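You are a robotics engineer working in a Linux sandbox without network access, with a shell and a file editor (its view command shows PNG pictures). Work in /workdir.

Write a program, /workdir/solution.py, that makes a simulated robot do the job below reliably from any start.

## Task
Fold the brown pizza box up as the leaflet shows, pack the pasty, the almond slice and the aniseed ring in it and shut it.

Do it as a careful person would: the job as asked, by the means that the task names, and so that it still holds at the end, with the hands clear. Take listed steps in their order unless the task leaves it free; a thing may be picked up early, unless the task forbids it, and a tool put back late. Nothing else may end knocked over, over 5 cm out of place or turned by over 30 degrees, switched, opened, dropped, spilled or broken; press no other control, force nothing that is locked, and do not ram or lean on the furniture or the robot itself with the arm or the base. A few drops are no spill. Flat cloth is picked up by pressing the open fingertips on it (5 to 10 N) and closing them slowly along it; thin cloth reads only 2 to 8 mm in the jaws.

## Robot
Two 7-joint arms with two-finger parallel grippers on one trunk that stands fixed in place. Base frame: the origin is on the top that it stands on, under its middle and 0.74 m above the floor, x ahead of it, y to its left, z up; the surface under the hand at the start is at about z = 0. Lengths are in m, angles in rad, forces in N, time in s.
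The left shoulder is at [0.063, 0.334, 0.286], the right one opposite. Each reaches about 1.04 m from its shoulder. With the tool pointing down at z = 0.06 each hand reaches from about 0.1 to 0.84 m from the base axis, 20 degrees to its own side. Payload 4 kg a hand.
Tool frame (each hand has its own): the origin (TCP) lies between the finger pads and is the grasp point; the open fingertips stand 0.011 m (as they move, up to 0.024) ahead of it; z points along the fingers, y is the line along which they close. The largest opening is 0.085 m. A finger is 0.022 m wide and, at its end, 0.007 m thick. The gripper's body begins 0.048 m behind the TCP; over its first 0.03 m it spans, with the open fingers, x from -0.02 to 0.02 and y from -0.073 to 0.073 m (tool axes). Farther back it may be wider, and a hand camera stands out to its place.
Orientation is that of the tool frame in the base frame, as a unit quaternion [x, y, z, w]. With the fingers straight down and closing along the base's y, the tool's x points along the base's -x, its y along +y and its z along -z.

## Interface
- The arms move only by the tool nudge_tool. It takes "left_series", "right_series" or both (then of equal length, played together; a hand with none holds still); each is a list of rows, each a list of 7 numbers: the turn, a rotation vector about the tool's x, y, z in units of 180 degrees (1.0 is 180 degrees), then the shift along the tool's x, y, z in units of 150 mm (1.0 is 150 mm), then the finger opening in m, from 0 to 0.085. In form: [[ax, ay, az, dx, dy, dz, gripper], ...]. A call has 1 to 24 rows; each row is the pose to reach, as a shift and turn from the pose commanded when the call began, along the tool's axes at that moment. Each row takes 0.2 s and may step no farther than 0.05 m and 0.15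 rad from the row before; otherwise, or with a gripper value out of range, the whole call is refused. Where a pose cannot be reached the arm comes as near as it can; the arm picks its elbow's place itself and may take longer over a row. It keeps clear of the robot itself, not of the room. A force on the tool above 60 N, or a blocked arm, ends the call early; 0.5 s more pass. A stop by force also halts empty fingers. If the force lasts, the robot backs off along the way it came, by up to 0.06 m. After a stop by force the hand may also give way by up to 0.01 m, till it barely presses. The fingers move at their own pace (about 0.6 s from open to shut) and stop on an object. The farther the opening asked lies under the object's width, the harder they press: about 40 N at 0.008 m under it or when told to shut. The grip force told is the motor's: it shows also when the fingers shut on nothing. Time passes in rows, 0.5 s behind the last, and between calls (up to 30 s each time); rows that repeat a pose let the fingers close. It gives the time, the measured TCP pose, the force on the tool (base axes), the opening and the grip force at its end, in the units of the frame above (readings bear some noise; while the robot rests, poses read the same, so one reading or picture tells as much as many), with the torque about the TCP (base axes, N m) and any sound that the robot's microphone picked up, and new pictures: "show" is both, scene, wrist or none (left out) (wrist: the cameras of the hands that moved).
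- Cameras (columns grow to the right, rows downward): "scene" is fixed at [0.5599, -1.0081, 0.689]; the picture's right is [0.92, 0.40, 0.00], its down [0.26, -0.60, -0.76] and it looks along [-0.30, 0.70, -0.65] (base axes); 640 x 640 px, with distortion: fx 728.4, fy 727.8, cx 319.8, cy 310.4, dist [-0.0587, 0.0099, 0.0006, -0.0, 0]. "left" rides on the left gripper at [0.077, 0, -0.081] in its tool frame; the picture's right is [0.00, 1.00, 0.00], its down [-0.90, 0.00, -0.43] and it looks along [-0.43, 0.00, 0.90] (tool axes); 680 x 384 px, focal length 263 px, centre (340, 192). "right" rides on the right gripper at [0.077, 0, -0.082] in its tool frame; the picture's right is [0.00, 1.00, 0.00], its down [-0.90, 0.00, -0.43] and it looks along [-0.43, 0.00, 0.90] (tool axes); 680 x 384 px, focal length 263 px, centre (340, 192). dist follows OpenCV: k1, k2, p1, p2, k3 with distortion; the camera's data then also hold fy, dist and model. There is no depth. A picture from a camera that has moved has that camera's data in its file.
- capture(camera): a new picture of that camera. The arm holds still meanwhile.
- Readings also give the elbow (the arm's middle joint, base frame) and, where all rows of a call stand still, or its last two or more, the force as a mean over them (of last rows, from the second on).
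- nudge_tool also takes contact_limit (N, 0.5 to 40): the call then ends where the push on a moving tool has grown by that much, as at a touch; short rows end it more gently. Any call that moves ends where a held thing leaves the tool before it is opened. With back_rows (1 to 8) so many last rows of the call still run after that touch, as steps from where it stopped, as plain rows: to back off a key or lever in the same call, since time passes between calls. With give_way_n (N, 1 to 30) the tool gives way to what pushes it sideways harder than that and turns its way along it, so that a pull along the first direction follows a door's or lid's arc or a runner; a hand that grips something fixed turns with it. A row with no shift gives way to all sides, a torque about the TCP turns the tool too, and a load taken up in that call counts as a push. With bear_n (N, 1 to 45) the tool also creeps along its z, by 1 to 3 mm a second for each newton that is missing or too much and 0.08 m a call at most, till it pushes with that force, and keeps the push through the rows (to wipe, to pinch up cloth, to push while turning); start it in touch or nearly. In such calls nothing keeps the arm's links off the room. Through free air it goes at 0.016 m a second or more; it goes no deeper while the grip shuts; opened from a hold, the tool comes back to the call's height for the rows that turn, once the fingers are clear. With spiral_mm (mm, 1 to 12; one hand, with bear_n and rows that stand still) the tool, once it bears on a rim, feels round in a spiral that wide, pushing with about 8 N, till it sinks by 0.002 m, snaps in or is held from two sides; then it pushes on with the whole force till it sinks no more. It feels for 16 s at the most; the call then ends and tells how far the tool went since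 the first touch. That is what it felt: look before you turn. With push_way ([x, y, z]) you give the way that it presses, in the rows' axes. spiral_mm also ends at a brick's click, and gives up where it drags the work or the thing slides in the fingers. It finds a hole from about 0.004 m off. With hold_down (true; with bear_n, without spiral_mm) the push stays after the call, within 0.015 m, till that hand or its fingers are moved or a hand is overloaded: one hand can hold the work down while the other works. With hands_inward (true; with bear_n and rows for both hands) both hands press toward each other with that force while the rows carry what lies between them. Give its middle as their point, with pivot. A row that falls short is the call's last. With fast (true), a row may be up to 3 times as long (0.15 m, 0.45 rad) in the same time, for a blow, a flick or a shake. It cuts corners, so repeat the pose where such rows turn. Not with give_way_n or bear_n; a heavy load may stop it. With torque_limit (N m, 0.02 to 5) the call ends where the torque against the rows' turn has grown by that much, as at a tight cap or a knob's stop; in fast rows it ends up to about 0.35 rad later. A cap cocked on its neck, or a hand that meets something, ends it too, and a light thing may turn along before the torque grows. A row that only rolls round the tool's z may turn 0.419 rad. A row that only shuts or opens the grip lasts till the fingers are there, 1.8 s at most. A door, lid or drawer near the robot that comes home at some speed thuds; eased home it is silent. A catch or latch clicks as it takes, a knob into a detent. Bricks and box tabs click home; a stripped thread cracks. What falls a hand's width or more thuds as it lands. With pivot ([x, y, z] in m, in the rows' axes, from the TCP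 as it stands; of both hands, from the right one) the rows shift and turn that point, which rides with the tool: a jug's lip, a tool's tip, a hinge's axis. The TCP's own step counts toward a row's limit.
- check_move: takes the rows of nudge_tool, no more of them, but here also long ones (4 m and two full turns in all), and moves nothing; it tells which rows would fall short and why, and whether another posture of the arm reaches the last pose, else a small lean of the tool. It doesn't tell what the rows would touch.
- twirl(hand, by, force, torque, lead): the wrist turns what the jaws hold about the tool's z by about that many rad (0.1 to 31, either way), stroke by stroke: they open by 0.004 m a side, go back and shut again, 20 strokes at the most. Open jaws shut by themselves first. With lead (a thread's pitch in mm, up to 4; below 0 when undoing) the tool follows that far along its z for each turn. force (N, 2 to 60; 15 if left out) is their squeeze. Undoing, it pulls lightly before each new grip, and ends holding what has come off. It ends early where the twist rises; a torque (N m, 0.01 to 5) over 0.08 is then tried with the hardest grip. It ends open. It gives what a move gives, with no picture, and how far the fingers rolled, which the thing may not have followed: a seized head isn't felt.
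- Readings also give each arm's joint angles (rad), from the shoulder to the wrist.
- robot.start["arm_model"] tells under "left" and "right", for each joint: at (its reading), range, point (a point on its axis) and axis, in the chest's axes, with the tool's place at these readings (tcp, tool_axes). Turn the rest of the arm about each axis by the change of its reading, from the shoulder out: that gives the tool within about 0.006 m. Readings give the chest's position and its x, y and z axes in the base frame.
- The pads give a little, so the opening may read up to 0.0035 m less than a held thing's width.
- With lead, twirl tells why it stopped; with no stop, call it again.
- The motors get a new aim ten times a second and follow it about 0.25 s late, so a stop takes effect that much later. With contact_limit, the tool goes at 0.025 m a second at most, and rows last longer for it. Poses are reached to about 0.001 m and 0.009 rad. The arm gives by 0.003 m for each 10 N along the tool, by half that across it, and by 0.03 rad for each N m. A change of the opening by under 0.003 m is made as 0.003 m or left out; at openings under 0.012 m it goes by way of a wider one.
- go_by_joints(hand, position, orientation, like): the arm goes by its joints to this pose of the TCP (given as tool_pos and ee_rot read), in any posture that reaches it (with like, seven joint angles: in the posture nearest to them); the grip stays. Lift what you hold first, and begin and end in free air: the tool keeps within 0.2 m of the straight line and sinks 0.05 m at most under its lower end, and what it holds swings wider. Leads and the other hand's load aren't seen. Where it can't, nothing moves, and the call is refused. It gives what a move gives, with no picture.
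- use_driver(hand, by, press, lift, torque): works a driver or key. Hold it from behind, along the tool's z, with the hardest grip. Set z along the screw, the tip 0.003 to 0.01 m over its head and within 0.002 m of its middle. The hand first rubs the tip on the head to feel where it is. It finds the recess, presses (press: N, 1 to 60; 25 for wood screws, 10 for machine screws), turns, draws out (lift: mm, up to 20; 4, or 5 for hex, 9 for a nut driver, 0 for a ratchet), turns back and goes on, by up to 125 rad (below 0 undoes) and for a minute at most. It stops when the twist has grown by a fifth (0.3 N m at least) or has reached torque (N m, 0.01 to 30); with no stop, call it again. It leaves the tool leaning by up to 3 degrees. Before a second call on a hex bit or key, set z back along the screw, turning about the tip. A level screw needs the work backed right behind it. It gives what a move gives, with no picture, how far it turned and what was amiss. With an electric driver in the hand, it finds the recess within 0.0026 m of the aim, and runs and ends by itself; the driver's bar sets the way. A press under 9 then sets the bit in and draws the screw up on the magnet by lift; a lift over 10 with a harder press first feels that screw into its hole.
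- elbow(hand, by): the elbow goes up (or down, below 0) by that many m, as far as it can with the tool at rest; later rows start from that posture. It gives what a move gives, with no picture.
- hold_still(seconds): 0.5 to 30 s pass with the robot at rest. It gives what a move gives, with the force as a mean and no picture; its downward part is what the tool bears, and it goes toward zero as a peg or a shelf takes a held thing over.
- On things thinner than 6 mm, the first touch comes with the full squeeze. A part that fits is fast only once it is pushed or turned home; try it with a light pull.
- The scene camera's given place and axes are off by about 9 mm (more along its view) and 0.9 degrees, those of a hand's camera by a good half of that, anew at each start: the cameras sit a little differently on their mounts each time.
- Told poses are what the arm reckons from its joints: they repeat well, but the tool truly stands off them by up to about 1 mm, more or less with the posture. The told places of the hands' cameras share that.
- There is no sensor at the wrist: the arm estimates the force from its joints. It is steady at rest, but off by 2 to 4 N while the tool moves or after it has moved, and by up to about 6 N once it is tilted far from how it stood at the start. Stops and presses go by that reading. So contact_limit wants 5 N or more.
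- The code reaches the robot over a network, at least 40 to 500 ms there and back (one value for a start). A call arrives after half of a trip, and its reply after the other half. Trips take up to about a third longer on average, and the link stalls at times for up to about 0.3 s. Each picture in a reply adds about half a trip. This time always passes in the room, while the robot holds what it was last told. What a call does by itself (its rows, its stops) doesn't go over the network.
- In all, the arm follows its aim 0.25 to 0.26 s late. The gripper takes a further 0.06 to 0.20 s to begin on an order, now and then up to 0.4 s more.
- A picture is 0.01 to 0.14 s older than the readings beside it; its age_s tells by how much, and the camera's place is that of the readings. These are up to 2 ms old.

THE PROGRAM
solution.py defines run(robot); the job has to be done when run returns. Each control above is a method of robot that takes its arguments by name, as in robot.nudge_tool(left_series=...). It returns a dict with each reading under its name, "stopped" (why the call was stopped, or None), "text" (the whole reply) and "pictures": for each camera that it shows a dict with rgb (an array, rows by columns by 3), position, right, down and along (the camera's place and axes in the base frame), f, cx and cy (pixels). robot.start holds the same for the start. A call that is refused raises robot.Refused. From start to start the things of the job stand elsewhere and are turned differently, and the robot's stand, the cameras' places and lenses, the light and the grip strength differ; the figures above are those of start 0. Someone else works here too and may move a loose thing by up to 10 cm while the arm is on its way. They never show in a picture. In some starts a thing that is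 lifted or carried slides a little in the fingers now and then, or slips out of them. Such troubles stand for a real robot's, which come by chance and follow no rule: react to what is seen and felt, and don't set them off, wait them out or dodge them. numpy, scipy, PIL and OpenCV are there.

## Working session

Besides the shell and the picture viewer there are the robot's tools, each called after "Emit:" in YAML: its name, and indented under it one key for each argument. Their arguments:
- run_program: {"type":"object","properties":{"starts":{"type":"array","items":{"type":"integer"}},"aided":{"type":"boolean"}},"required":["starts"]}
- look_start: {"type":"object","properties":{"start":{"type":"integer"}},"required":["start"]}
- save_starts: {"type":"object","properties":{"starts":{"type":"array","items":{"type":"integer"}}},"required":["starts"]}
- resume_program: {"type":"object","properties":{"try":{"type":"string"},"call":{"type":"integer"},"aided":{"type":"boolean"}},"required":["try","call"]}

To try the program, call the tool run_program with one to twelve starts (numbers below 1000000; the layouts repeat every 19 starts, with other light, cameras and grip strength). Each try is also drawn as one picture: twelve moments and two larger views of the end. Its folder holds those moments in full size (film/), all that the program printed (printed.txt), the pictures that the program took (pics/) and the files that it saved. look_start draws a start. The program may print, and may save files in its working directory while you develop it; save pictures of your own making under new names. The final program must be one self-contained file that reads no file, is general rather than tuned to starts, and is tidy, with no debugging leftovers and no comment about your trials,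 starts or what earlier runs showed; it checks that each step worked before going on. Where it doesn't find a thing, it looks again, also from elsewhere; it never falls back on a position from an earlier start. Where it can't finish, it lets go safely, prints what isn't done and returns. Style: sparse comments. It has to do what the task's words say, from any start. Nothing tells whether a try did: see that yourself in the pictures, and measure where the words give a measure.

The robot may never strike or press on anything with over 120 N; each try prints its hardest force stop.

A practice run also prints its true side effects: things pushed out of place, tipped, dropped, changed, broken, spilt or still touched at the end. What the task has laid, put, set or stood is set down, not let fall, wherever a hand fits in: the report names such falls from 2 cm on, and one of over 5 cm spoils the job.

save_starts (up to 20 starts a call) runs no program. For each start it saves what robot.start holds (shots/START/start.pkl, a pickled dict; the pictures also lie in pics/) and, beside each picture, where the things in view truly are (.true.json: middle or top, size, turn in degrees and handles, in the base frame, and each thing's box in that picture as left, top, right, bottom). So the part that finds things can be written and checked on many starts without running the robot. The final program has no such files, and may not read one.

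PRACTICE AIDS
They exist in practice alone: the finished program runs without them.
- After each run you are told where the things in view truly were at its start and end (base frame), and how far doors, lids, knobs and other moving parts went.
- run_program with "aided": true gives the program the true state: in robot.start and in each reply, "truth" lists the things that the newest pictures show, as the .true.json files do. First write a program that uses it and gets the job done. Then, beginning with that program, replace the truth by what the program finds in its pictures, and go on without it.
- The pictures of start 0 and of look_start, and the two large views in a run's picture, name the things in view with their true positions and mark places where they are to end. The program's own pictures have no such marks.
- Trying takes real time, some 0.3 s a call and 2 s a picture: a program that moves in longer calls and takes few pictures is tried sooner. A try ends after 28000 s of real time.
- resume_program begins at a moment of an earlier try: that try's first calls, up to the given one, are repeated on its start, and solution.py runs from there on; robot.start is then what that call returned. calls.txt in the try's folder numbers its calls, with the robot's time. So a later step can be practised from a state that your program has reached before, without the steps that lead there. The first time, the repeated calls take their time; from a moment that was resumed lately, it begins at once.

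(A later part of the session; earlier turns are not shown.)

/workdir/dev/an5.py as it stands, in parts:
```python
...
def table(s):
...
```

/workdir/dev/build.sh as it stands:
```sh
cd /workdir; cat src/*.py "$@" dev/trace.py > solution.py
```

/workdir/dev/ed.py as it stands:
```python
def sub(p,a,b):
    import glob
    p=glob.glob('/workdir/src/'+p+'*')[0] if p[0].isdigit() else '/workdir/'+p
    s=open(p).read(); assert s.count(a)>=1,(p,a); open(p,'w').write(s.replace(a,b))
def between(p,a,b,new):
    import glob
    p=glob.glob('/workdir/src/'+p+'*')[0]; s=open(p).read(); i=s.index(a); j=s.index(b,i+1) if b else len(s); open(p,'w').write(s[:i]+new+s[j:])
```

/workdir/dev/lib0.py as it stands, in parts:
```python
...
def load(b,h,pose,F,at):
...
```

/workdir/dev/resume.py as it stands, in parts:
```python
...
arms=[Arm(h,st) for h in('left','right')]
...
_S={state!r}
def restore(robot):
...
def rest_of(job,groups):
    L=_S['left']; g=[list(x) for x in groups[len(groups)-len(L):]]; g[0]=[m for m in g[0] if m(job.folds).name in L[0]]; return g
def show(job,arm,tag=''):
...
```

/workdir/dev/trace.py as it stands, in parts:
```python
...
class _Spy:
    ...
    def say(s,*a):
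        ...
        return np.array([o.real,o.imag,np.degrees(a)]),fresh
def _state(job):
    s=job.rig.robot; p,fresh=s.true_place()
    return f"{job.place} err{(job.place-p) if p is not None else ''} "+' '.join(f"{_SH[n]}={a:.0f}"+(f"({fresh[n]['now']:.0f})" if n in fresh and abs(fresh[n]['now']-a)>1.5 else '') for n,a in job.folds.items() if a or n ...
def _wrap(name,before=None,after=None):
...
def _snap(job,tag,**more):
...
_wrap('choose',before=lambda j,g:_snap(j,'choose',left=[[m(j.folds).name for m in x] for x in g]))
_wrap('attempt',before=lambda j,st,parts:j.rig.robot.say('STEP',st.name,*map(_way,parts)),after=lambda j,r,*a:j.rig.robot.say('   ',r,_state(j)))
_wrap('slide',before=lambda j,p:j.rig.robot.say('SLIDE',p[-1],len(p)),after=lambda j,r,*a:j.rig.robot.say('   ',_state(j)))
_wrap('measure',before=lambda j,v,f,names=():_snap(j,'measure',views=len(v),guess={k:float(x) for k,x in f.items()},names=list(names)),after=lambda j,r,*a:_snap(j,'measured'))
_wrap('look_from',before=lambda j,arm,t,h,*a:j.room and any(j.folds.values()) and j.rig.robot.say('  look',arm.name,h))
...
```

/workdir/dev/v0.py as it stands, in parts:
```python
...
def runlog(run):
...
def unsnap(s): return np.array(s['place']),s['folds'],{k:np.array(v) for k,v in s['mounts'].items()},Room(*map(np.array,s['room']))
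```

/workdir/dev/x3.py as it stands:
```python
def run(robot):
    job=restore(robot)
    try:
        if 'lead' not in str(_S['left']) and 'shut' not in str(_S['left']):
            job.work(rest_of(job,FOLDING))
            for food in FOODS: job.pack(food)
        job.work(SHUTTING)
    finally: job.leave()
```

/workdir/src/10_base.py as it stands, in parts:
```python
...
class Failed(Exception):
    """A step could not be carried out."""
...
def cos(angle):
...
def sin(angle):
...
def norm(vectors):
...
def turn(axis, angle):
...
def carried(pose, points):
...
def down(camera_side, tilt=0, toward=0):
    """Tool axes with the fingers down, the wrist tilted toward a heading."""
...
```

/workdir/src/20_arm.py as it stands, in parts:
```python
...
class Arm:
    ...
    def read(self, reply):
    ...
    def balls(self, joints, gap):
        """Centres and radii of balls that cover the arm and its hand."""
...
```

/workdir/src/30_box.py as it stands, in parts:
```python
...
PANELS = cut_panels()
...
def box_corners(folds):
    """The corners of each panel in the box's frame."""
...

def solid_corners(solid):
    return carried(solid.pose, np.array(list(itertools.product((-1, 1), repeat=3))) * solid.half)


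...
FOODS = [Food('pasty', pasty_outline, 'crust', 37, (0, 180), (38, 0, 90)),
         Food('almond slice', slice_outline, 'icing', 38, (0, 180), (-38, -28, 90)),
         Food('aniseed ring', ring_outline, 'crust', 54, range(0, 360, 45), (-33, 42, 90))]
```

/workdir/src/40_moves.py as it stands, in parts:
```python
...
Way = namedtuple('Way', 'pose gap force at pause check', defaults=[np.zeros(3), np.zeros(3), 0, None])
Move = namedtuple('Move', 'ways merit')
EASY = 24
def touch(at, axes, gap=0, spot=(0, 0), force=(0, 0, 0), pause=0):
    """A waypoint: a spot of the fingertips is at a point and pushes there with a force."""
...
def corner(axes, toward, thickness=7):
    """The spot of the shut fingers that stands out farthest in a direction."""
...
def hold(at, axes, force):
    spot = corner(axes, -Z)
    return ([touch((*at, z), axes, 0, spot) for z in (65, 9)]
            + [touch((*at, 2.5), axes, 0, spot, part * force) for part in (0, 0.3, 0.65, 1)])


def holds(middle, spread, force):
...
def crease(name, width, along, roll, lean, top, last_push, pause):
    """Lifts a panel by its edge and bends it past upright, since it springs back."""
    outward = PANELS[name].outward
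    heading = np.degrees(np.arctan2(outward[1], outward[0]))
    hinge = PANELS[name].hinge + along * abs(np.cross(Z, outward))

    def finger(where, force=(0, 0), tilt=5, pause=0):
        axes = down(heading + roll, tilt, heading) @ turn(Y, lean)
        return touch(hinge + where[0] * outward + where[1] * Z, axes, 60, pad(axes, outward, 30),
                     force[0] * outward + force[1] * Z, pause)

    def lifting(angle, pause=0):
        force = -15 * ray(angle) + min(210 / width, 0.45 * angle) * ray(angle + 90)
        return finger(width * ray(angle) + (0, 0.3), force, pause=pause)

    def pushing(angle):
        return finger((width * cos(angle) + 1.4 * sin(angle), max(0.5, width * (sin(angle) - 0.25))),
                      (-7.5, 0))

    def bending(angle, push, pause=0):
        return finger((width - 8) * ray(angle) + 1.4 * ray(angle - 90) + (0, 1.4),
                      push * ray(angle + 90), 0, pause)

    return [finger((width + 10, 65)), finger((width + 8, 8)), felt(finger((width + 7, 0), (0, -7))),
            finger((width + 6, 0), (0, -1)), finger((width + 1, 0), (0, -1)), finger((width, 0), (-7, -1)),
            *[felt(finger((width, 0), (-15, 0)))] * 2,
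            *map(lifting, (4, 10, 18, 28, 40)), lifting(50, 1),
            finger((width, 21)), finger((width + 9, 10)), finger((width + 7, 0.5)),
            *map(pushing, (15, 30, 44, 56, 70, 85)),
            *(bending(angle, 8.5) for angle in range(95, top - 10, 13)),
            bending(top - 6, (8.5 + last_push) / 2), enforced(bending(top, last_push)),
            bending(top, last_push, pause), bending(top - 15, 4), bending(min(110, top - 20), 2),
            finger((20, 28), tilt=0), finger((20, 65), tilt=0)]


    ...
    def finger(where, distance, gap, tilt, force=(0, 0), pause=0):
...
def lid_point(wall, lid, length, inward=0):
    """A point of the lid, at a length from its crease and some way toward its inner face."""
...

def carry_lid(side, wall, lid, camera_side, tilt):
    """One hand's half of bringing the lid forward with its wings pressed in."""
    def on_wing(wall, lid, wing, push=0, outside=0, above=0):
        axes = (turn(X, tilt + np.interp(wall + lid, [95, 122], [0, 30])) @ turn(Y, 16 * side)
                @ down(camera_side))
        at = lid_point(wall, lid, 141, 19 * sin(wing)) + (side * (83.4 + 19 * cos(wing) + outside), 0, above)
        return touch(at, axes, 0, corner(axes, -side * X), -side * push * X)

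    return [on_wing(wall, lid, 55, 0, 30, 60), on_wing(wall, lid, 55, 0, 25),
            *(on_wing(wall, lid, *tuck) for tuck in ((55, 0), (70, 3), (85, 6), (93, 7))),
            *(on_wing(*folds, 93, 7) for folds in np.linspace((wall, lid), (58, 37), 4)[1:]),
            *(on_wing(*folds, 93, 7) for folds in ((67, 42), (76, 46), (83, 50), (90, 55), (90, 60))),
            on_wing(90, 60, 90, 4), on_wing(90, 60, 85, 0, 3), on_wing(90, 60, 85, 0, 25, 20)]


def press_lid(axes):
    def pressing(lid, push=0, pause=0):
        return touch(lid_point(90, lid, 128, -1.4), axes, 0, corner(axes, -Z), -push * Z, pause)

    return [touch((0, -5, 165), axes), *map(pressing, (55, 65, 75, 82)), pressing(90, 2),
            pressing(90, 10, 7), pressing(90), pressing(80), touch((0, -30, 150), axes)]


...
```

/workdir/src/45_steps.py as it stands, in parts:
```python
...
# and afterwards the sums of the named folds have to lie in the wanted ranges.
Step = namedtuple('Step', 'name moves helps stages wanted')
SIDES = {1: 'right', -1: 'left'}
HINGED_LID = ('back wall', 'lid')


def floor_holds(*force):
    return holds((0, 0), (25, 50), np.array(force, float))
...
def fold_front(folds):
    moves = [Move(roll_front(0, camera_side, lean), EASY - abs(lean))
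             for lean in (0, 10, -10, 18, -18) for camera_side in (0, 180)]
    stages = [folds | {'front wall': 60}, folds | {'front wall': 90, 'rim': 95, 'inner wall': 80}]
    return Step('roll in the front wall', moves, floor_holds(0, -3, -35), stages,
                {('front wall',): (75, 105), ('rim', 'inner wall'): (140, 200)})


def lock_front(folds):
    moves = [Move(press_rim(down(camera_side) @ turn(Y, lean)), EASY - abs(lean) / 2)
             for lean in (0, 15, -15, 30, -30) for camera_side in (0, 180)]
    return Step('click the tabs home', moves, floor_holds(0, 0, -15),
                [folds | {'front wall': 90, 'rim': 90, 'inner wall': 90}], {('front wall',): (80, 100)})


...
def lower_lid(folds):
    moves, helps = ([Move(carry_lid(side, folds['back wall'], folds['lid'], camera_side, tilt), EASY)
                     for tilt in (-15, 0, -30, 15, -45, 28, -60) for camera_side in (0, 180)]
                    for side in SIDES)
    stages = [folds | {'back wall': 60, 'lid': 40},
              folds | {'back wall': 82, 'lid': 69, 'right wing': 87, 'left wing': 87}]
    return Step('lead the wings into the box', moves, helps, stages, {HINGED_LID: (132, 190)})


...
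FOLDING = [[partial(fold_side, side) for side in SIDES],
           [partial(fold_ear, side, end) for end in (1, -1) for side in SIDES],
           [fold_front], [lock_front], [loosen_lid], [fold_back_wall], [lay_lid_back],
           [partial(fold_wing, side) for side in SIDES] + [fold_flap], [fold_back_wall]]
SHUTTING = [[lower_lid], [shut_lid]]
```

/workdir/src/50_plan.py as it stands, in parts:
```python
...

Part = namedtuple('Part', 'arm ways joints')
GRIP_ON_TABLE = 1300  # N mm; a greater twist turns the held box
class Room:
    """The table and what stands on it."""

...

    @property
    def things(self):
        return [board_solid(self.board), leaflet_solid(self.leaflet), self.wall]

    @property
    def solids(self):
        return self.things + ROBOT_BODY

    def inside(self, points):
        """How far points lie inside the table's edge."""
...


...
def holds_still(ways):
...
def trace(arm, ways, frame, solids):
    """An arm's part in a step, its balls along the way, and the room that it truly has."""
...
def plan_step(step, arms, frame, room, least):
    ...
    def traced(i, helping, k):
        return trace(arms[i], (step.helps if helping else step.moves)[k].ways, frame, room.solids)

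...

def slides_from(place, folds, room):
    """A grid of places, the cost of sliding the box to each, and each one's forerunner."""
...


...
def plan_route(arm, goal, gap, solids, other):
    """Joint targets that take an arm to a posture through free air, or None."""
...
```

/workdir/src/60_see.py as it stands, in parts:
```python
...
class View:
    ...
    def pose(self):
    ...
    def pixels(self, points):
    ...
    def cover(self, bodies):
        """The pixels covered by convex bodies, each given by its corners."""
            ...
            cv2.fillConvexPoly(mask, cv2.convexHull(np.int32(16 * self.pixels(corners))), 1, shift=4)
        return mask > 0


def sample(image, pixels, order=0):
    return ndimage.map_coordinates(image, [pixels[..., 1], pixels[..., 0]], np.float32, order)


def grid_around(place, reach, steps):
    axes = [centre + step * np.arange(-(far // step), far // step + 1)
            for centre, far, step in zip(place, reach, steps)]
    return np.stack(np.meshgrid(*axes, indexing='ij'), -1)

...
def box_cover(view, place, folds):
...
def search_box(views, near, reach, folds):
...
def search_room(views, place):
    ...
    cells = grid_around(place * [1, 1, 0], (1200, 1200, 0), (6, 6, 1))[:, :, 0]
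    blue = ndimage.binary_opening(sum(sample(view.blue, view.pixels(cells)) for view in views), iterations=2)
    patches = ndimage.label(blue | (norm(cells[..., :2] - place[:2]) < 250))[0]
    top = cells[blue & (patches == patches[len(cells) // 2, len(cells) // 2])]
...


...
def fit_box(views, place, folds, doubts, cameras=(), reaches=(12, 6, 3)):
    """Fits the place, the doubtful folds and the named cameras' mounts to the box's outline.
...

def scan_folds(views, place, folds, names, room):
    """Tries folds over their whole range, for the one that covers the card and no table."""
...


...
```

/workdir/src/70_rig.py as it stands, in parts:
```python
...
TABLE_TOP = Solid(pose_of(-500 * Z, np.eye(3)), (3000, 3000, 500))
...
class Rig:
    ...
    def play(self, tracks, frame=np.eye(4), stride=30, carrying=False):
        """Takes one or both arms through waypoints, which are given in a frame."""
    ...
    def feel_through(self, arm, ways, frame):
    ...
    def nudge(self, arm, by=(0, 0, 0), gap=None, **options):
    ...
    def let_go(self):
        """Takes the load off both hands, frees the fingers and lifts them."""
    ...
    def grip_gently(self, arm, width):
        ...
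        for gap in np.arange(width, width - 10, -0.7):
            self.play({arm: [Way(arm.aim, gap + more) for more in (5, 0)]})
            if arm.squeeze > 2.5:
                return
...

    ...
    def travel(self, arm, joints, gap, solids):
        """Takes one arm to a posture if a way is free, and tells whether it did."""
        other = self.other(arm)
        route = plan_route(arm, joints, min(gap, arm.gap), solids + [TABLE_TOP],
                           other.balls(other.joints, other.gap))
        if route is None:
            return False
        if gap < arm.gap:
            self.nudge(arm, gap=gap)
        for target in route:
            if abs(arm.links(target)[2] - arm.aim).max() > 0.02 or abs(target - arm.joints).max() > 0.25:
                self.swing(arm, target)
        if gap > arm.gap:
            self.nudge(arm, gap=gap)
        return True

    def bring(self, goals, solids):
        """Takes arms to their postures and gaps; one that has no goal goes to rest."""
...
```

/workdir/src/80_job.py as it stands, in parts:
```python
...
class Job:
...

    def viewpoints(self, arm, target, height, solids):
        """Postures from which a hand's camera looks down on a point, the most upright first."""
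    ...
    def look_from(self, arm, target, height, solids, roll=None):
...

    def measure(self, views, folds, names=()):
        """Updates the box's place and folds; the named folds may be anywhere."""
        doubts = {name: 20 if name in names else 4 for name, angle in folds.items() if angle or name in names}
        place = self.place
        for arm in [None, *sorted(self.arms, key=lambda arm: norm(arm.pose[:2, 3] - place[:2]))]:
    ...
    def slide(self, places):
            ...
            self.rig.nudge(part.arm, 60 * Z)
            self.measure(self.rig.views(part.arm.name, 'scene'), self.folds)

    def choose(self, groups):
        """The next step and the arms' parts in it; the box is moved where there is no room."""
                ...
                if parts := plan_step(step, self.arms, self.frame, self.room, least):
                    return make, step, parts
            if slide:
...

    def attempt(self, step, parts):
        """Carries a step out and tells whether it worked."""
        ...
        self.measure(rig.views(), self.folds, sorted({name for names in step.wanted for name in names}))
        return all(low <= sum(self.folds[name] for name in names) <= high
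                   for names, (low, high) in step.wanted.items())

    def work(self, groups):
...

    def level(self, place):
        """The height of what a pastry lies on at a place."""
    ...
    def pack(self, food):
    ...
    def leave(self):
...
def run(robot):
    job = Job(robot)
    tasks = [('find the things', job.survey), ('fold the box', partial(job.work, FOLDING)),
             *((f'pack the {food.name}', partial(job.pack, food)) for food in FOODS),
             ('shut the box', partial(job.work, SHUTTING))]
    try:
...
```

View /tmp/o.png

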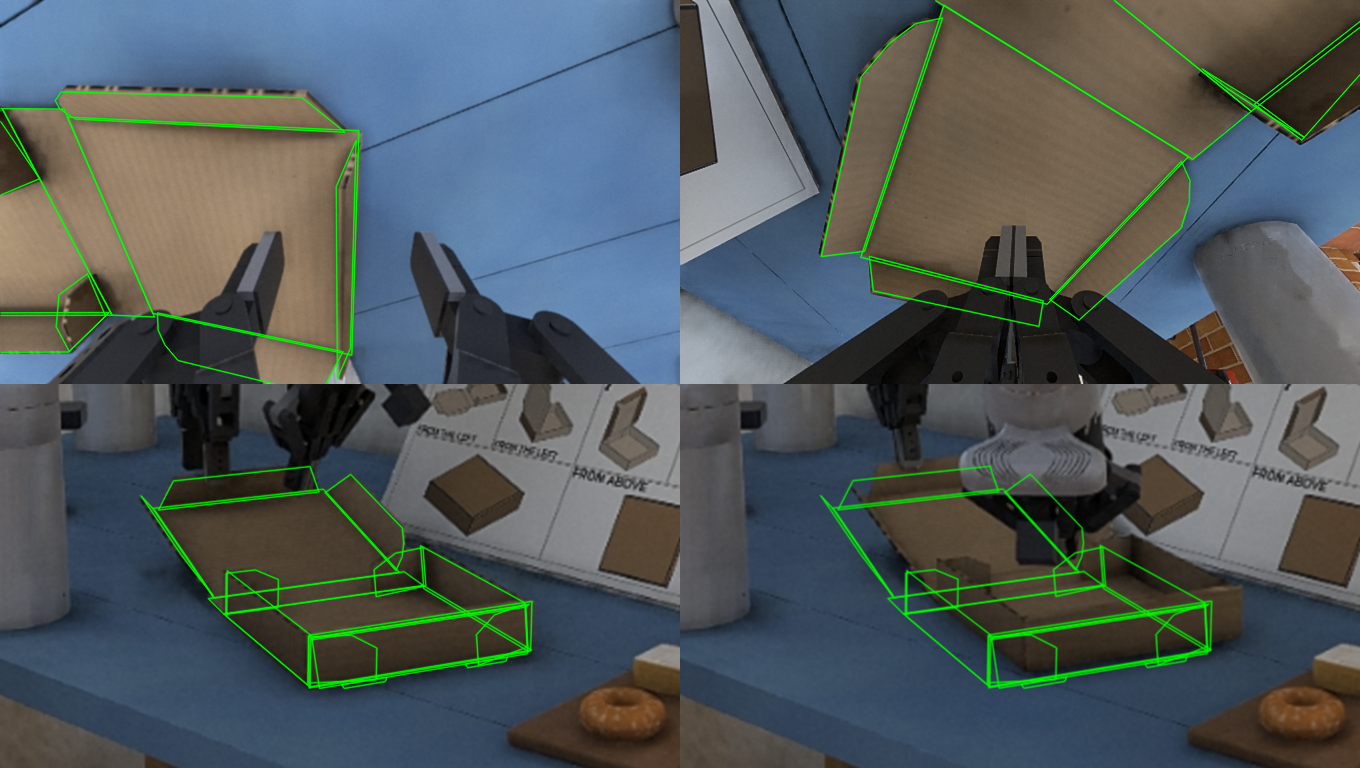

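```bash
cd /workdir
python - <<'E'
exec(open('dev/ed.py').read())
sub('40',"abs(np.cross(Z, outward))\n","abs(np.cross(Z, outward))\n    clear = 105 if PANELS[name].parent == 'lid' else 65\n")
sub('40',"finger((width + 10, 65))","finger((width + 10, clear))")
sub('40',"finger((20, 65), tilt=0)","finger((20, clear), tilt=0)")
sub('40',"for z in (65, 9)]","for z in (75, 9)]")
sub('45',"'name moves helps stages wanted')","'name moves helps stages wanted clicks', defaults=[0])")
sub('45',"""    stages = [folds | {'front wall': 60}, folds | {'front wall': 90, 'rim': 95, 'inner wall': 80}]
    return Step('roll in the front wall', moves, floor_holds(0, -3, -35), stages,
                {('front wall',): (75, 105), ('rim', 'inner wall'): (140, 200)})""","""    return Step('roll in the front wall', moves, floor_holds(0, -3, -35),
                [folds | {'front wall': 60}, folds | ROLLED], {('front wall',): (75, 110)})""")
sub('45',"""floor_holds(0, 0, -15),
                [folds | {'front wall': 90, 'rim': 90, 'inner wall': 90}], {('front wall',): (80, 100)})""","""floor_holds(0, 0, -15), [folds | ROLLED], {}, clicks=2)""")
sub('45',"HINGED_LID = ('back wall', 'lid')\n","HINGED_LID = ('back wall', 'lid')\nROLLED = dict.fromkeys(['front wall', 'rim', 'inner wall', 'right front ear', 'left front ear',\n                        'right side', 'left side'], 90)\n")
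sub('80',"""        doubts = {name: 20 if name in names else 4 for name, angle in folds.items() if angle or name in names}
""","""        doubts = {name: 4 for name, angle in folds.items() if angle not in (0, 90)} | dict.fromkeys(names, 20)
""")
sub('80',"""        return all(low <= sum(self.folds[name] for name in names) <= high
                   for names, (low, high) in step.wanted.items())""","""        return rig.clicks >= step.clicks and all(low <= sum(self.folds[name] for name in names) <= high
                                                 for names, (low, high) in step.wanted.items())""")
sub('70',"""        other = self.other(arm)
        route = plan_route(arm, joints, min(gap, arm.gap), solids + [TABLE_TOP],
                           other.balls(other.joints, other.gap))
        if route is None:
            return False
        if gap < arm.gap:
            self.nudge(arm, gap=gap)
""","""        if gap < arm.gap:
            self.nudge(arm, gap=gap)
        if arm.opening > arm.gap + 2 and arm.squeeze > 2:
            self.nudge(arm, gap=85)
            self.nudge(arm, 50 * Z)
        other = self.other(arm)
        route = plan_route(arm, joints, arm.gap, solids + [TABLE_TOP], other.balls(other.joints, other.gap))
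        if route is None:
            return False
""")
sub('70',"        if gap > arm.gap:\n","        if gap != arm.gap:\n")
E
sed -i "s/    try:/    job.folds|=ROLLED if job.rig.clicks else {}\n    try:/" dev/x3.py
python dev/resume.py 041 227 dev/x3.py; grep -c . runs/041_start1/calls.txt; sed -n '227p' runs/041_start1/calls.txt
```

```text
262
227 497.5 s capture
```

Emit:
resume_program:
  try: "041_start1"
  call: 227
  aided: true

```text
start 1: the program ran to its end; ended at 828 s after 159 calls; force stops 0; side effects: none; picture: runs/042_start1/film.png
truly, at the start (base frame, m): brown pizza box middle [0.345, -0.419, 0.002], turned 17.0 degrees; pasty middle [0.609, -0.513, 0.023], turned 137.0 degrees; brown pizza box inside top [0.344, -0.417, 0.003], turned 17.0 degrees; almond slice middle [0.553, -0.574, 0.023], turned 137.0 degrees; aniseed ring middle [0.495, -0.637, 0.022], turned 137.0 degrees; brown pizza box inner wall middle [0.391, -0.567, 0.002], turned to 0.0 degrees (shut 90.0, open 0.0); baking board middle [0.553, -0.574, 0.006], turned 137.0 degrees; brown pizza box wall top middle [0.384, -0.546, 0.002], turned to 0.0 degrees (shut 90.0, open 0.0); brown pizza box right front ear middle [0.478, -0.494, 0.002], turned to 0.0 degrees (shut 90.0, open 0.0); brown pizza box front wall middle [0.377, -0.525, 0.002], turned to -0.0 degrees (shut 90.0, open 0.0); brown pizza box lid flap middle [0.251, -0.116, 0.002], turned to 0.0 degrees (shut 90.0, open 0.0); brown pizza box right lid wing middle [0.372, -0.181, 0.002], turned to 0.0 degrees (shut 90.0, open 0.0); brown pizza box leaflet middle [0.563, -0.186, 0.133], turned -50.0 degrees; brown pizza box left front ear middle [0.277, -0.557, 0.002], turned to 0.0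 degrees (shut 90.0, open 0.0); brown pizza box right side middle [0.446, -0.387, 0.002], turned to 0.0 degrees (shut 90.0, open 0.0); brown pizza box lid middle [0.28, -0.212, 0.002], turned to 0.0 degrees (shut 90.0, open 0.0)
truly, at the end (base frame, m): brown pizza box middle [0.35, -0.481, 0.002], turned 32.0 degrees; pasty middle [0.377, -0.456, 0.014], turned 120.0 degrees; brown pizza box inside top [0.349, -0.48, 0.003], turned 32.0 degrees; almond slice middle [0.329, -0.521, 0.014], turned 122.0 degrees; aniseed ring middle [0.297, -0.463, 0.013], turned -77.0 degrees; brown pizza box lid flap middle [0.256, -0.331, 0.191], turned to 94.2 degrees (shut 90.0, open 0.0); brown pizza box right lid wing middle [0.351, -0.307, 0.114], turned to 40.7 degrees (shut 90.0, open 0.0); brown pizza box lid middle [0.268, -0.35, 0.107], turned to 19.9 degrees (shut 90.0, open 0.0); brown pizza box leaflet middle [0.563, -0.186, 0.133], turned -50.0 degrees; brown pizza box left lid wing middle [0.193, -0.405, 0.113], turned to 37.1 degrees (shut 90.0, open 0.0); brown pizza box right back ear middle [0.358, -0.37, 0.021], turned to 86.1 degrees (shut 90.0, open 0.0); brown pizza box back wall middle [0.295, -0.392, 0.015], turned to 45.3 degrees (shut 90.0, open 0.0); brown pizza box right side middle [0.424, -0.435, 0.021], turned to 88.4 degrees (shut 90.0, open 0.0); brown pizza box left back ear middle [0.247, -0.44, 0.021], turned to 86.0 degrees (shut 90.0, open 0.0)
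truly, parts that move: brown pizza box inner wall turns from 90 (shut) to 0 (open) degrees: 0 at the start, 0 to 110.3 on the way, 93.4 at the end; brown pizza box wall top turns from 90 (shut) to 0 (open) degrees: 0 at the start, 0 to 97.5 on the way, 85.5 at the end; brown pizza box right front ear turns from 90 (shut) to 0 (open) degrees: 0 at the start, -34.1 to 144.9 on the way, 89.6 at the end; brown pizza box front wall turns from 90 (shut) to 0 (open) degrees: -0 at the start, -0 to 90.8 on the way, 89.2 at the end; brown pizza box lid flap turns from 90 (shut) to 0 (open) degrees: 0 at the start, 0 to 164.9 on the way, 94.2 at the end; brown pizza box right lid wing turns from 90 (shut) to 0 (open) degrees: 0 at the start, 0 to 102.1 on the way, 40.7 at the end; brown pizza box left front ear turns from 90 (shut) to 0 (open) degrees: 0 at the start, -70.7 to 145 on the way, 89.7 at the end; brown pizza box right side turns from 90 (shut) to 0 (open) degrees: 0 at the start, 0 to 92 on the way, 88.4 at the end
```

```bash
cd /workdir; cat runs/042*/trace.txt
```

```text
#227 0s RESUME
#227 0s STEP fold in the flap l:at[-35. 342.] tilt5@90 cam180 r:at[ 18. 180.] tilt20@-60 cam-60 [-0.3 9N] [0.7 16N] [0.0 17N] [2.8 4N]
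#244 536s     True [ 345.6 -405.1   22.2] err[ 0.5 -0.5  0.1] fw=90 wt=90 iw=90 bw=4(6) lid=9(6) flap=96(94) rs=90(92) rfe=90 rbe=91(83) rw=51 ls=90 lfe=90 lbe=86 lw=51(48)
#244 536s STEP fold up the back wall l:at[  0. 313.] tilt44@90 cam180 r:at[ 13. -43.] tilt38@-60 cam-60
#259 584s     True [ 345.2 -406.6   21.6] err[-0.8 -0.6 -0.2] fw=90 wt=90 iw=90 bw=49(46) lid=16(20) flap=95 rs=90 rfe=90 rbe=91(86) rw=53 ls=90 lfe=90 lbe=85 lw=50(48)
#259 584s   look right 290
#263 596s FOOD pasty [ 612.6 -515.3  138.9] err [ 3.6 -2.3  1.9]
#272 611s    grip 34.2 4.7
#277 620s   look right 290
#280 624s FOOD pasty [ 379.2 -390.8  111.5] err [ 0.2 -1.8  0.5]
#280 624s   look right 290
#282 628s FOOD almond slice [ 553.2 -575.8  -42.6] err [   0.2   -1.8 -179.6]
#289 639s    grip 36.6 3.1
#294 649s   look right 290
#297 652s FOOD almond slice [ 319.5 -445.   -69.6] err [  -0.5   -0.  -181.6]
#297 652s   look right 290
#299 655s FOOD aniseed ring [ 495.6 -637.9  -20. ] err [   0.6   -0.9 -157. ]
#308 673s    grip 51.2 12.1
#309 674s   ! stopped in row 2 (right hand): the held thing left the tool; the commanded pose is now the measured one
#311 676s   look right 290
#315 680s FOOD aniseed ring [ 495.4 -638.   -24.1] err [   0.4   -1.  -161.1]
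#325 697s   ! stopped in row 2 (right hand): the held thing left the tool; the commanded pose is now the measured one
#327 700s    grip 49.8 2.7
#332 710s   look right 290
#335 714s FOOD aniseed ring [ 300.  -379.9   -5.2] err [ 1.   1.1 81.8]
#335 714s SLIDE [ 360.2 -436.6   39.6] 4
#344 743s     [ 362.4 -436.2   39.8] err[ 1.9 -0.7  0.1] fw=90 wt=90(88) iw=90 bw=41(45) lid=18 flap=95 rs=90 rfe=90 rbe=89(86) rw=54 ls=90 lfe=90 lbe=88(86) lw=55(48)
#344 743s STEP lead the wings into the box l:at[124. 179.] tilt61@72 cam-14 r:at[-124.  179.] tilt32@-121 cam-8
#355 766s     True [ 396.7 -434.1   31.8] err[-0.8  1.1 -0. ] fw=90 wt=90(86) iw=90(93) bw=94(90) lid=49(53) flap=94 rs=90(88) rfe=90 rbe=84(90) rw=86(41) ls=90(88) lfe=90 lbe=85(90) lw=88(37)
#355 766s STEP press the lid shut r:at[ 0. -5.] tilt0@-180 cam0
#361 779s   look right 400
#364 784s     False [ 350.6 -480.    32. ] err[0.1 1.  0. ] fw=90 wt=90(86) iw=90(93) bw=97(45) lid=78(20) flap=100(94) rs=90(88) rfe=90 rbe=84(86) rw=79(41) ls=90(88) lfe=90 lbe=88(86) lw=86(37)
#364 784s STEP press the lid shut r:at[ 0. -5.] tilt0@-180 cam0
#374 803s     False [ 351.2 -481.1   32.1] err[ 0.7 -0.1  0.1] fw=90 wt=90(86) iw=90(93) bw=44 lid=31(20) flap=100(94) rs=90(88) rfe=90 rbe=83(86) rw=75(41) ls=90(88) lfe=90 lbe=88(86) lw=84
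#374 803s STEP press the lid shut r:at[ 0. -5.] tilt0@-180 cam0
#383 819s     False [ 351.5 -480.4   32.1] err[1.  0.7 0.1] fw=90 wt=90(86) iw=90(93) bw=43 lid=31(20) flap=100(94) rs=90(88) rfe=90 rbe=82(86) rw=72(41) ls=90(88) lfe=90 lbe=89(86) lw=80
#386 828s Traceback (most recent call last):
  File "solution.py", line 1697, in run
    try: _run(spy)
         ~~~~^^^^^
  File "solution.py", line 1614, in run
    job.work(SHUTTING)
    ~~~~~~~~^^^^^^^^^^
  File "solution.py", line 1514, in work
    raise Failed('could not ' + step.name)
<run_path>.Failed: could not press the lid shut
```

```bash
cd /workdir; python - <<'E'
import pickle
log,_=pickle.load(open('runs/042_start1/log.pkl','rb'))
for a,b in ((267,276),(286,293),(303,310),(319,331)):
    print(' '.join(f"{l['kw']['right_series'][-1][6]*1e3:.1f}>{l['right_finger_gap']*1e3:.1f}/{l['right_finger_force']}" for l in log if a<=l['n']<=b and 'right_series' in l['kw']))
E
python dev/lg.py 042 345 353; OMP_NUM_THREADS=1 python dev/ms.py 042 354
```

```text
65.0>64.7/0.0 37.0>37.2/0.5 36.3>36.8/1.2 35.6>36.4/2.4 34.9>36.4/2.4 34.2>36.0/4.7 34.2>35.6/4.7 34.2>35.6/4.8 34.2>35.6/5.3 46.2>46.4/0.0
66.0>66.4/0.0 38.0>38.0/0.2 37.3>37.6/1.7 36.6>37.6/3.1 36.6>37.6/3.1 36.6>37.6/2.9 36.6>37.6/3.4 48.6>48.4/0.0
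82.0>82.4/0.1 54.0>54.3/0.1 53.3>53.6/0.0 52.6>53.2/1.4 51.9>52.8/1.7 51.2>51.6/12.1 51.2>51.2/0.1 51.2>51.2/0.0
82.0>82.0/0.1 54.0>54.3/0.0 53.3>53.2/0.0 52.6>53.2/0.0 51.9>52.4/0.7 51.2>52.4/1.4 50.5>51.6/3.1 50.5>51.2/2.4 49.8>51.2/2.7 49.8>51.2/2.7 49.8>51.2/2.6 49.8>51.2/3.1 61.8>61.6/0.1
#345 752 go_by  l0:[141.8 195.9 225.7] F[-1.3  0.6  0.8] g0/33 
#346 753 nudge  r1:[-47.1 -86.2 101.2] F[-0.  -0.4 -0.5] g0/30 
#347 756 go_by  r0:[-141.3  169.1  234. ] F[-0.1 -1.9 -0.5] g0/30 
#351 763 nudge  l24:[ 95.4 -25.7 125.7] F[-0.1  1.4  4.4] g0/31 r24:[-98.3 -52.  115.9] F[-1.  -0.4  1.8] g0/30 
#352 766 nudge  l4:[128.  -30.6 131.8] F[-0.3  0.5 -1.1] g0/33 r4:[-126.8  -57.1  124.5] F[ 2.  -0.7 -0.1] g0/30 
['back wall', 'lid'] ['/395_left.png', '396_right.png', '397_scene.png'] {'front wall': 90, 'rim': 90, 'inner wall': 90, 'back wall': 94, 'lid': 49, 'flap': 94, 'right side': 90, 'right front ear': 90, 'right back ear': 84, 'right wing': 86, 'left side': 90, 'left front ear': 90, 'left back ear': 85, 'left wing': 88} {'lid': 53.0, 'flap': 94.2, 'right wing': 40.6, 'back wall': 89.7, 'right back ear': 89.5, 'left wing': 37.1, 'left back ear': 89.5, 'right side': 88.4, 'left side': 88.3, 'rim': 85.5, 'front wall': 89.2, 'inner wall': 93.4, 'left front ear': 89.7}
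```

View /tmp/o.png

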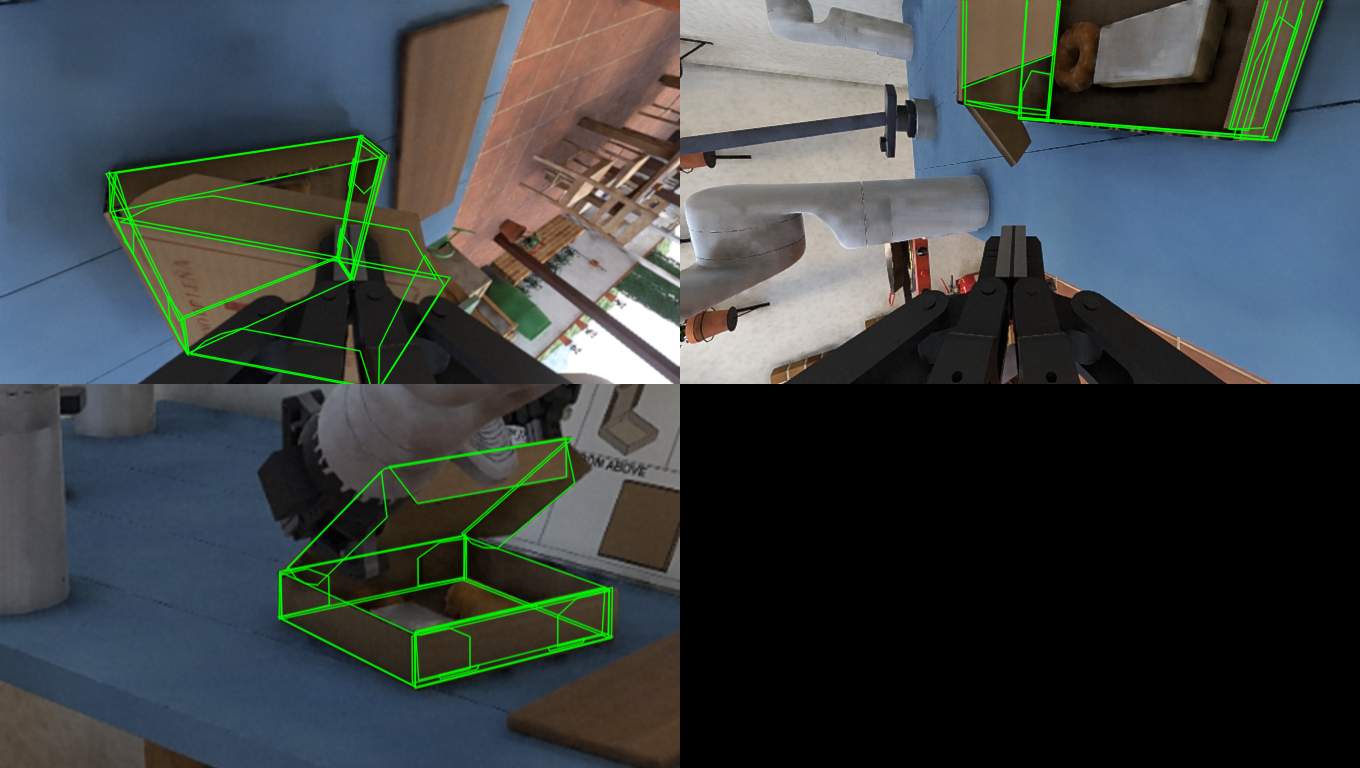

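```bash
cd /workdir
python - <<'E'
exec(open('dev/ed.py').read())
between('60',"def scan_folds",None,'''def scan_folds(views, place, folds, groups, room):
    """Tries groups of folds over their whole range, for what covers the card and no table."""
    evidence = [1.0 * view.card_on_table(room) - view.blue for view in views]
    for names in [*groups] * min(len(groups), 2):
        ranges = [range(0, 91, 15) if name == 'back wall' else range(-42 if 'ear' in name else 0, 120, 6)
                  for name in names]
        angles = np.array([[folds[name] for name in names], *itertools.product(*ranges)])
        scores = np.array([sum(image[box_cover(view, place, folds | dict(zip(names, some)))].sum()
                               for view, image in zip(views, evidence)) for some in angles])
        bias = (2 + 0.0003 * np.ptp(scores)) * norm(angles - angles[0])
        folds = folds | dict(zip(names, angles[(scores - bias).argmax()]))
    return folds


def misfit(views, place, folds, room=None):
    """The table seen within the box's outline and the card seen beside it, as a share of the box."""
    wrong = right = 0
    for view in views:
        covered = box_cover(view, place, folds)
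        right += view.brown[covered].sum()
        wrong += view.blue[ndimage.binary_erosion(covered, iterations=4)].sum()
        if room:
            wrong += view.card_on_table(room)[~ndimage.binary_dilation(covered, iterations=4)].sum()
    return wrong / right if right else np.inf


''')
sub('60','''        return mask > 0
''','''        return mask > 0

    def card_on_table(self, room):
        """The card-coloured pixels that have nothing but the bare table behind them."""
        rows, columns = np.nonzero(self.card)
        rays = np.c_[(np.c_[columns, rows] - self.centre) / self.focal, np.ones(len(rows))] @ self.pose[:3, :3].T
        ground = self.pose[:3, 3] + rays * self.pose[2, 3] / np.maximum(-rays[:, 2:], 0.01)
        mask = np.zeros_like(self.card)
        mask[rows, columns] = room.inside(ground) > 15
        return mask & ~self.cover(solid_corners(solid, 8) for solid in room.things[:2])
''')
sub('30',"def solid_corners(solid):","def solid_corners(solid, margin):")
sub('30',"repeat=3))) * solid.half)","repeat=3))) * np.add(solid.half, margin))")
E
cat > dev/mall.py <<'E'
# misfit of recorded estimates and of the truth for all measures of a run
exec(open('/workdir/dev/v0.py').read())
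for run in sys.argv[1:]:
    log,snaps,rv=runlog(run); o=[]
    for s,e in zip(snaps,snaps[1:]):
        if s['tag']!='measure' or e['tag']!='measured': continue
        place,folds,M,room=unsnap(e); views=rv(s['pics']-s['views'],e['pics'],M)
        tf=folds|{k:t['now'] for k,t in e['true'][1].items() if k in folds}
        o.append(f"#{e['n']} {1e3*misfit(views,place,folds):.0f}/{1e3*misfit(views,place,folds,room):.0f}({1e3*misfit(views,place,tf,room):.0f})")
    print(run,*o)
E
OMP_NUM_THREADS=1 python dev/mall.py 038 041 042
```

```text
038 #30 1/25(25) #39 5/43(24) #44 5/57(23) #53 4/43(24) #58 4/57(22) #67 4/40(22)
041 #58 4/9(9) #70 5/19(19) #77 2/11(12) #84 1/7(7) #89 2/23(24) #96 2/17(17) #101 0/15(16) #108 0/17(18) #113 0/22(22) #120 0/21(22) #126 1/18(19) #139 0/17(20) #145 0/17(20) #151 0/23(27) #157 1/11(11) #166 0/9(9) #172 1/18(18) #179 5/15(15) #185 8/28(29) #192 6/24(18) #199 0/0(0) #209 0/0(0) #217 0/0(0) #227 0/1(1) #233 0/5(5) #245 0/6(6)
042 #232 0/9(9) #244 0/8(8) #251 8/15(10) #259 0/15(15) #344 0/23(23) #350 0/13(13) #355 8/29(28) #364 2/1713(22) #369 0/1891(1608) #374 0/47(30) #378 0/40(17) #383 0/45(32)
```

```bash
cd /workdir; cat > /tmp/a.py <<'E'
exec(open('/workdir/dev/v0.py').read())
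log,snaps,rv=runlog('038'); s=[s for s in snaps if s['tag']=='measure'][0]
place,folds,M,room=unsnap(s); views=rv(s['pics']-s['views'],s['pics'],M)
out=[]
for v in views[:2]:
    im=v.rgb[...,::-1].copy(); im[v.card_on_table(room)&~box_cover(v,place,folds)]=(0,0,255); out.append(im)
V=rv(0,9,M); U,W=np.meshgrid(np.arange(1000,-500,-3),np.arange(800,-1240,-3),indexing='ij'); cells=np.dstack([U,W,U*0]).astype(float)
b=sum(sample(v.blue,v.pixels(cells)) for v in V); n=sum(sample(v.brown,v.pixels(cells)) for v in V)
im=np.uint8(np.dstack([np.minimum(b*60+60*(b>0),255),b*0,np.minimum(n*50,255)])); cv2.polylines(im,[np.int32(np.c_[(800-room.table[:,1])/3,(1000-room.table[:,0])/3])],1,(0,255,0))
sc=cv2.resize(V[4].rgb[140:640,:,::-1],(680,500))
cv2.imwrite('/tmp/o.png',np.vstack([np.hstack(out),np.hstack([im,sc])]))
E
OMP_NUM_THREADS=1 python /tmp/a.py
```

```text
(no output)
```

View /tmp/o.png

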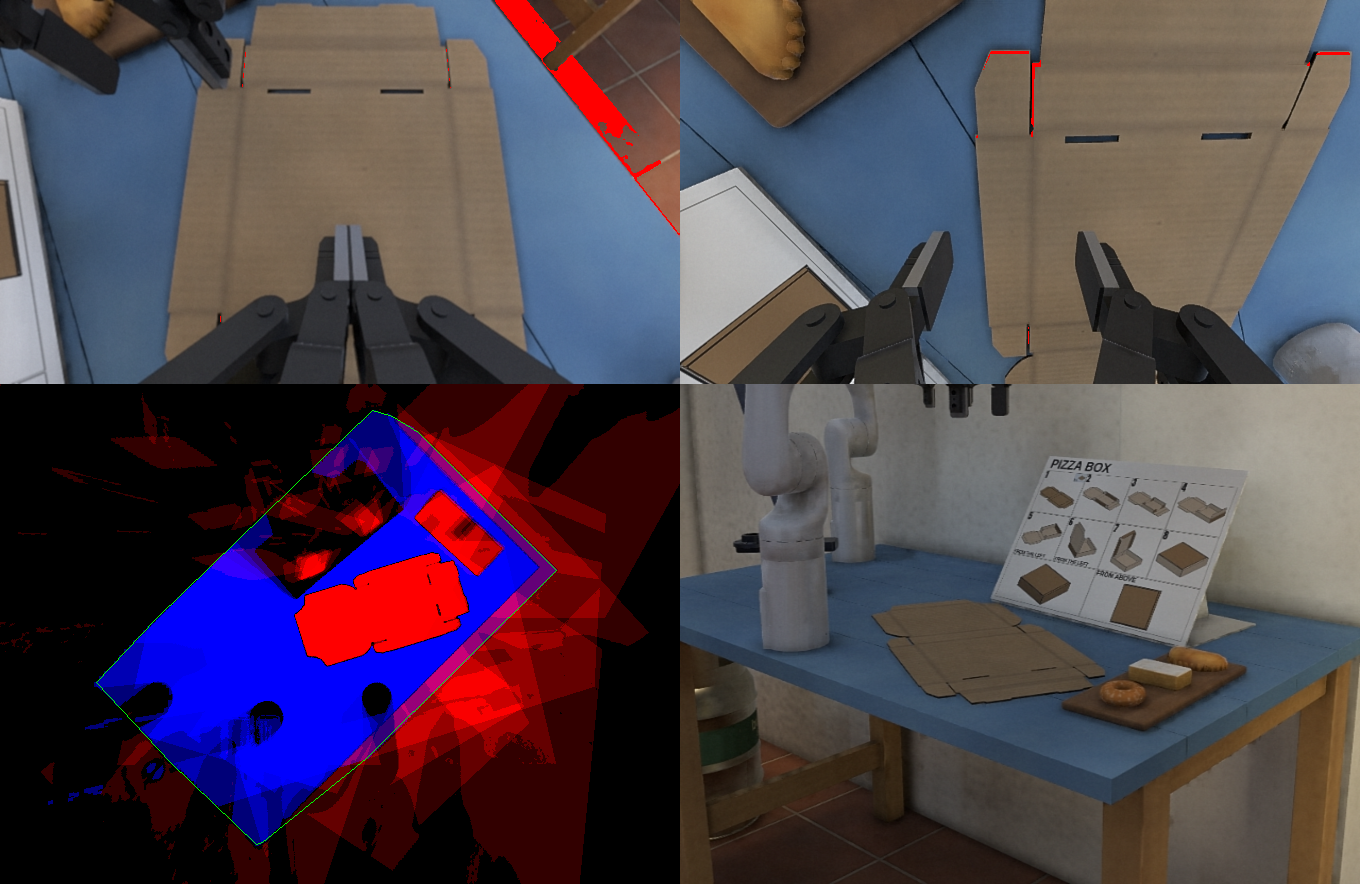

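```bash
cd /workdir; python - <<'E'
exec(open('dev/ed.py').read())
sub('60',"""    blue = ndimage.binary_opening(sum(sample(view.blue, view.pixels(cells)) for view in views), iterations=2)
""","""    votes = sum(sample(1.0 * view.blue - view.brown, view.pixels(cells)) for view in views if view.camera != 'scene')
    blue = ndimage.binary_opening(votes > 0, iterations=3)
""")
between('80',"    def measure","    def slide",'''    def measure(self, views, changed=()):
        """Updates the box's place and folds; the changed groups of folds may stand anyhow."""
        doubts = {name: 4 for name, angle in self.folds.items() if angle not in (0, 90)}
        loose = [names for names in (HINGED_LID, *WINGS) if names[-1] in doubts and names not in changed]
        for arm in [None, *sorted(self.arms, key=lambda arm: norm(arm.pose[:2, 3] - self.place[:2]))]:
            if arm:
                views = views + self.look_from(arm, self.frame @ (0, 70, 0, 1), 400, self.solids)
            for reach, groups in ((0, [*changed]), (160, [*changed, *loose])):
                place = search_box(views, self.place, (reach, reach, 45), self.folds) if reach else self.place
                unknown = doubts | {name: 20 for names in groups for name in names}
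                place, folds, doubt = fit_box(views, place, self.folds, unknown)
                if groups:
                    folds = scan_folds(views, place, self.folds, groups, self.room)
                    place, folds, doubt = fit_box(views, place, folds, unknown)
                if doubt < 0.6 and misfit(views, place, folds, self.room) < 0.015:
                    self.place, self.folds = place, folds
                    return
        raise Failed('the box is not in sight')

''')
sub('80',"self.measure(self.rig.views(part.arm.name, 'scene'), self.folds)","self.measure(self.rig.views())")
between('80',"    def attempt","    def level",'''    def attempt(self, make, parts):
        """Carries a step out and tells whether it worked."""
        rig, planned = self.rig, self.corners
        rig.bring({part.arm: (part.joints, part.ways[0].gap) for part in parts}, self.solids)
        self.measure(rig.views())
        if norm(self.corners - planned).max() > 25:
            return False
        step = make(self.folds)
        tracks = {part.arm: moves[part.number].ways for part, moves in zip(parts, (step.moves, step.helps))}
        try:
            if holds_still(parts[-1].ways):
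                (worker, work), (holder, holding) = tracks.items()
                rig.play({holder: holding}, self.frame)
                rig.feel_through(worker, work, self.frame)
                rig.play({holder: holding[::-1]}, self.frame)
            else:
                rig.play(tracks, self.frame)
        except self.troubles:
            rig.let_go()
        self.folds = step.stages[-1]
        self.measure(rig.views(), step.wanted)
        return self.meets(step)

    def meets(self, step):
        return self.rig.clicks >= step.clicks and all(low <= sum(self.folds[name] for name in names) <= high
                                                      for names, (low, high) in step.wanted.items())

    def fold(self, groups):
        groups, misses = [list(group) for group in groups], 0
        while groups:
            make, parts = self.choose(groups + SHUTTING)
            if self.attempt(make, parts):
                groups[0].remove(make)
                groups, misses = [group for group in groups if group], 0
            elif (misses := misses + 1) == 4:
                raise Failed('could not ' + make(self.folds).name)

    def shut(self):
        for _ in range(7):
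            wings_in = self.meets(lower_lid(self.folds))
            if self.attempt(*self.choose(SHUTTING[1:] if wings_in else SHUTTING)) and wings_in:
                return
        raise Failed('the lid does not stay shut')

''')
sub('80',"return make, step, parts","return make, parts")
sub('80',"partial(job.work, FOLDING)","partial(job.fold, FOLDING)")
sub('80',"partial(job.work, SHUTTING)","job.shut")
sub('80',"    def viewpoints(",'''    @property
    def corners(self):
        corners = box_corners(self.folds)
        return carried(self.frame, np.vstack([corners['floor'], corners['lid']]))

    def viewpoints(''')
sub('50',"'arm ways joints')","'arm ways joints number', defaults=[0])")
sub('50',"        return trace(arms[i], (step.helps if helping else step.moves)[k].ways, frame, room.solids)","        part, *rest = trace(arms[i], (step.helps if helping else step.moves)[k].ways, frame, room.solids)\n        return part._replace(number=k), *rest")
sub('45',"ROLLED =","WINGS = [('right wing',), ('left wing',)]\nROLLED =")
sub('45',"stages, {HINGED_LID: (132, 190)})","stages,\n                {HINGED_LID: (132, 190)} | dict.fromkeys(WINGS, (70, 120)))")
sub('45',"""[Move(carry_lid(side, folds['back wall'], folds['lid'], camera_side, tilt), EASY)
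                     for tilt in (-15, 0, -30, 15, -45, 28, -60) for camera_side in (0, 180)]
                    for side in SIDES)""","""[Move(carry_lid(side, folds['back wall'], folds['lid'], folds[name + ' wing'],
                                    camera_side, tilt), EASY - abs(tilt + 15) / 8)
                     for tilt in (-15, 0, -30, 15, -45, 28, -60) for camera_side in (0, 180)]
                    for side, name in SIDES.items())""")
between('40',"def carry_lid","def press_lid",'''def carry_lid(side, wall, lid, wing, camera_side, tilt):
    """One hand's half of bringing the lid forward with its wings pressed in."""
    def on_wing(wall, lid, wing, push=0, outside=0, above=0):
        axes = (turn(X, tilt + np.interp(wall + lid, [95, 122], [0, 30])) @ turn(Y, 16 * side)
                @ down(camera_side))
        at = lid_point(wall, lid, 141, 24 * sin(wing)) + (side * (83.4 + 28 * cos(wing) + outside), 0, above)
        return touch(at, axes, 0, corner(axes, -side * X), -side * push * X)

    return [on_wing(wall, lid, wing, 0, 25, 60), on_wing(wall, lid, wing, 0, 20),
            *(on_wing(wall, lid, *tuck) for tuck in np.linspace((wing, 0), (92, 7), 6)),
            *(on_wing(*folds, 92, 7) for folds in np.linspace((wall, lid), (58, 37), 5)[1:]),
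            *(on_wing(*folds, 92, 7) for folds in ((67, 42), (76, 46), (83, 50), (90, 55), (90, 60))),
            on_wing(90, 60, 90, 4), on_wing(90, 60, 85, 0, 3), on_wing(90, 60, 85, 0, 25, 20)]


''')
sub('70',"[Way(arm.aim, gap + more) for more in (5, 0)]","[Way(arm.aim, gap + 5), Way(arm.aim, gap, pause=0.6)]")
sub('70',"if arm.squeeze > 2.5:","if arm.squeeze > 2.9:")
sub('dev/trace.py',"lambda j,st,parts:j.rig.robot.say('STEP',st.name,","lambda j,m,parts:j.rig.robot.say('STEP',m(j.folds).name,")
sub('dev/trace.py',"lambda j,v,f,names=():_snap(j,'measure',views=len(v),guess={k:float(x) for k,x in f.items()},names=list(names))","lambda j,v,names=():_snap(j,'measure',views=len(v),names=list(names))")
sub('dev/trace.py',"for n,a in job.folds.items() if a or n in fresh and abs(fresh[n]['now'])>2)","for n,a in job.folds.items() if n in names or n in fresh and abs(fresh[n]['now']-a)>7)")
sub('dev/trace.py',"def _state(job):","def _state(job,names=()):")
sub('dev/trace.py',"after=lambda j,r,*a:j.rig.robot.say('   ',r,_state(j)))","after=lambda j,r,m,p:j.rig.robot.say('   ',r,_state(j,sum(m(j.folds).wanted,()))))")
sub('dev/trace.py',"after=lambda j,r,*a:_snap(j,'measured'))","after=lambda j,r,v,names=():(_snap(j,'measured'),not names and j.folds['lid']+j.folds['back wall']>40 and j.rig.robot.say('    pre',_state(j,('back wall','lid','right wing','left wing')))))")
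sub('dev/resume.py',"L=_S['left']; g=","L=[x for x in _S['left'] if 'lead' not in x[0] and 'shut' not in x[0]]; g=")
E
cat > dev/x3.py <<'E'
def run(robot):
    job=restore(robot)
    try:
        if _S['n']==335:
            t=job.room.table; c=t.mean(0); job.room=Room(c+(t-c)*0.88,job.room.board,job.room.leaflet)
        if 'lead' not in _S['left'][0][0] and 'shut' not in _S['left'][0][0]:
            job.fold(rest_of(job,FOLDING))
            for food in FOODS: job.pack(food)
        job.shut()
    finally: job.leave()
E
python dev/resume.py 042 335 dev/x3.py
```

```text
(no output)
```

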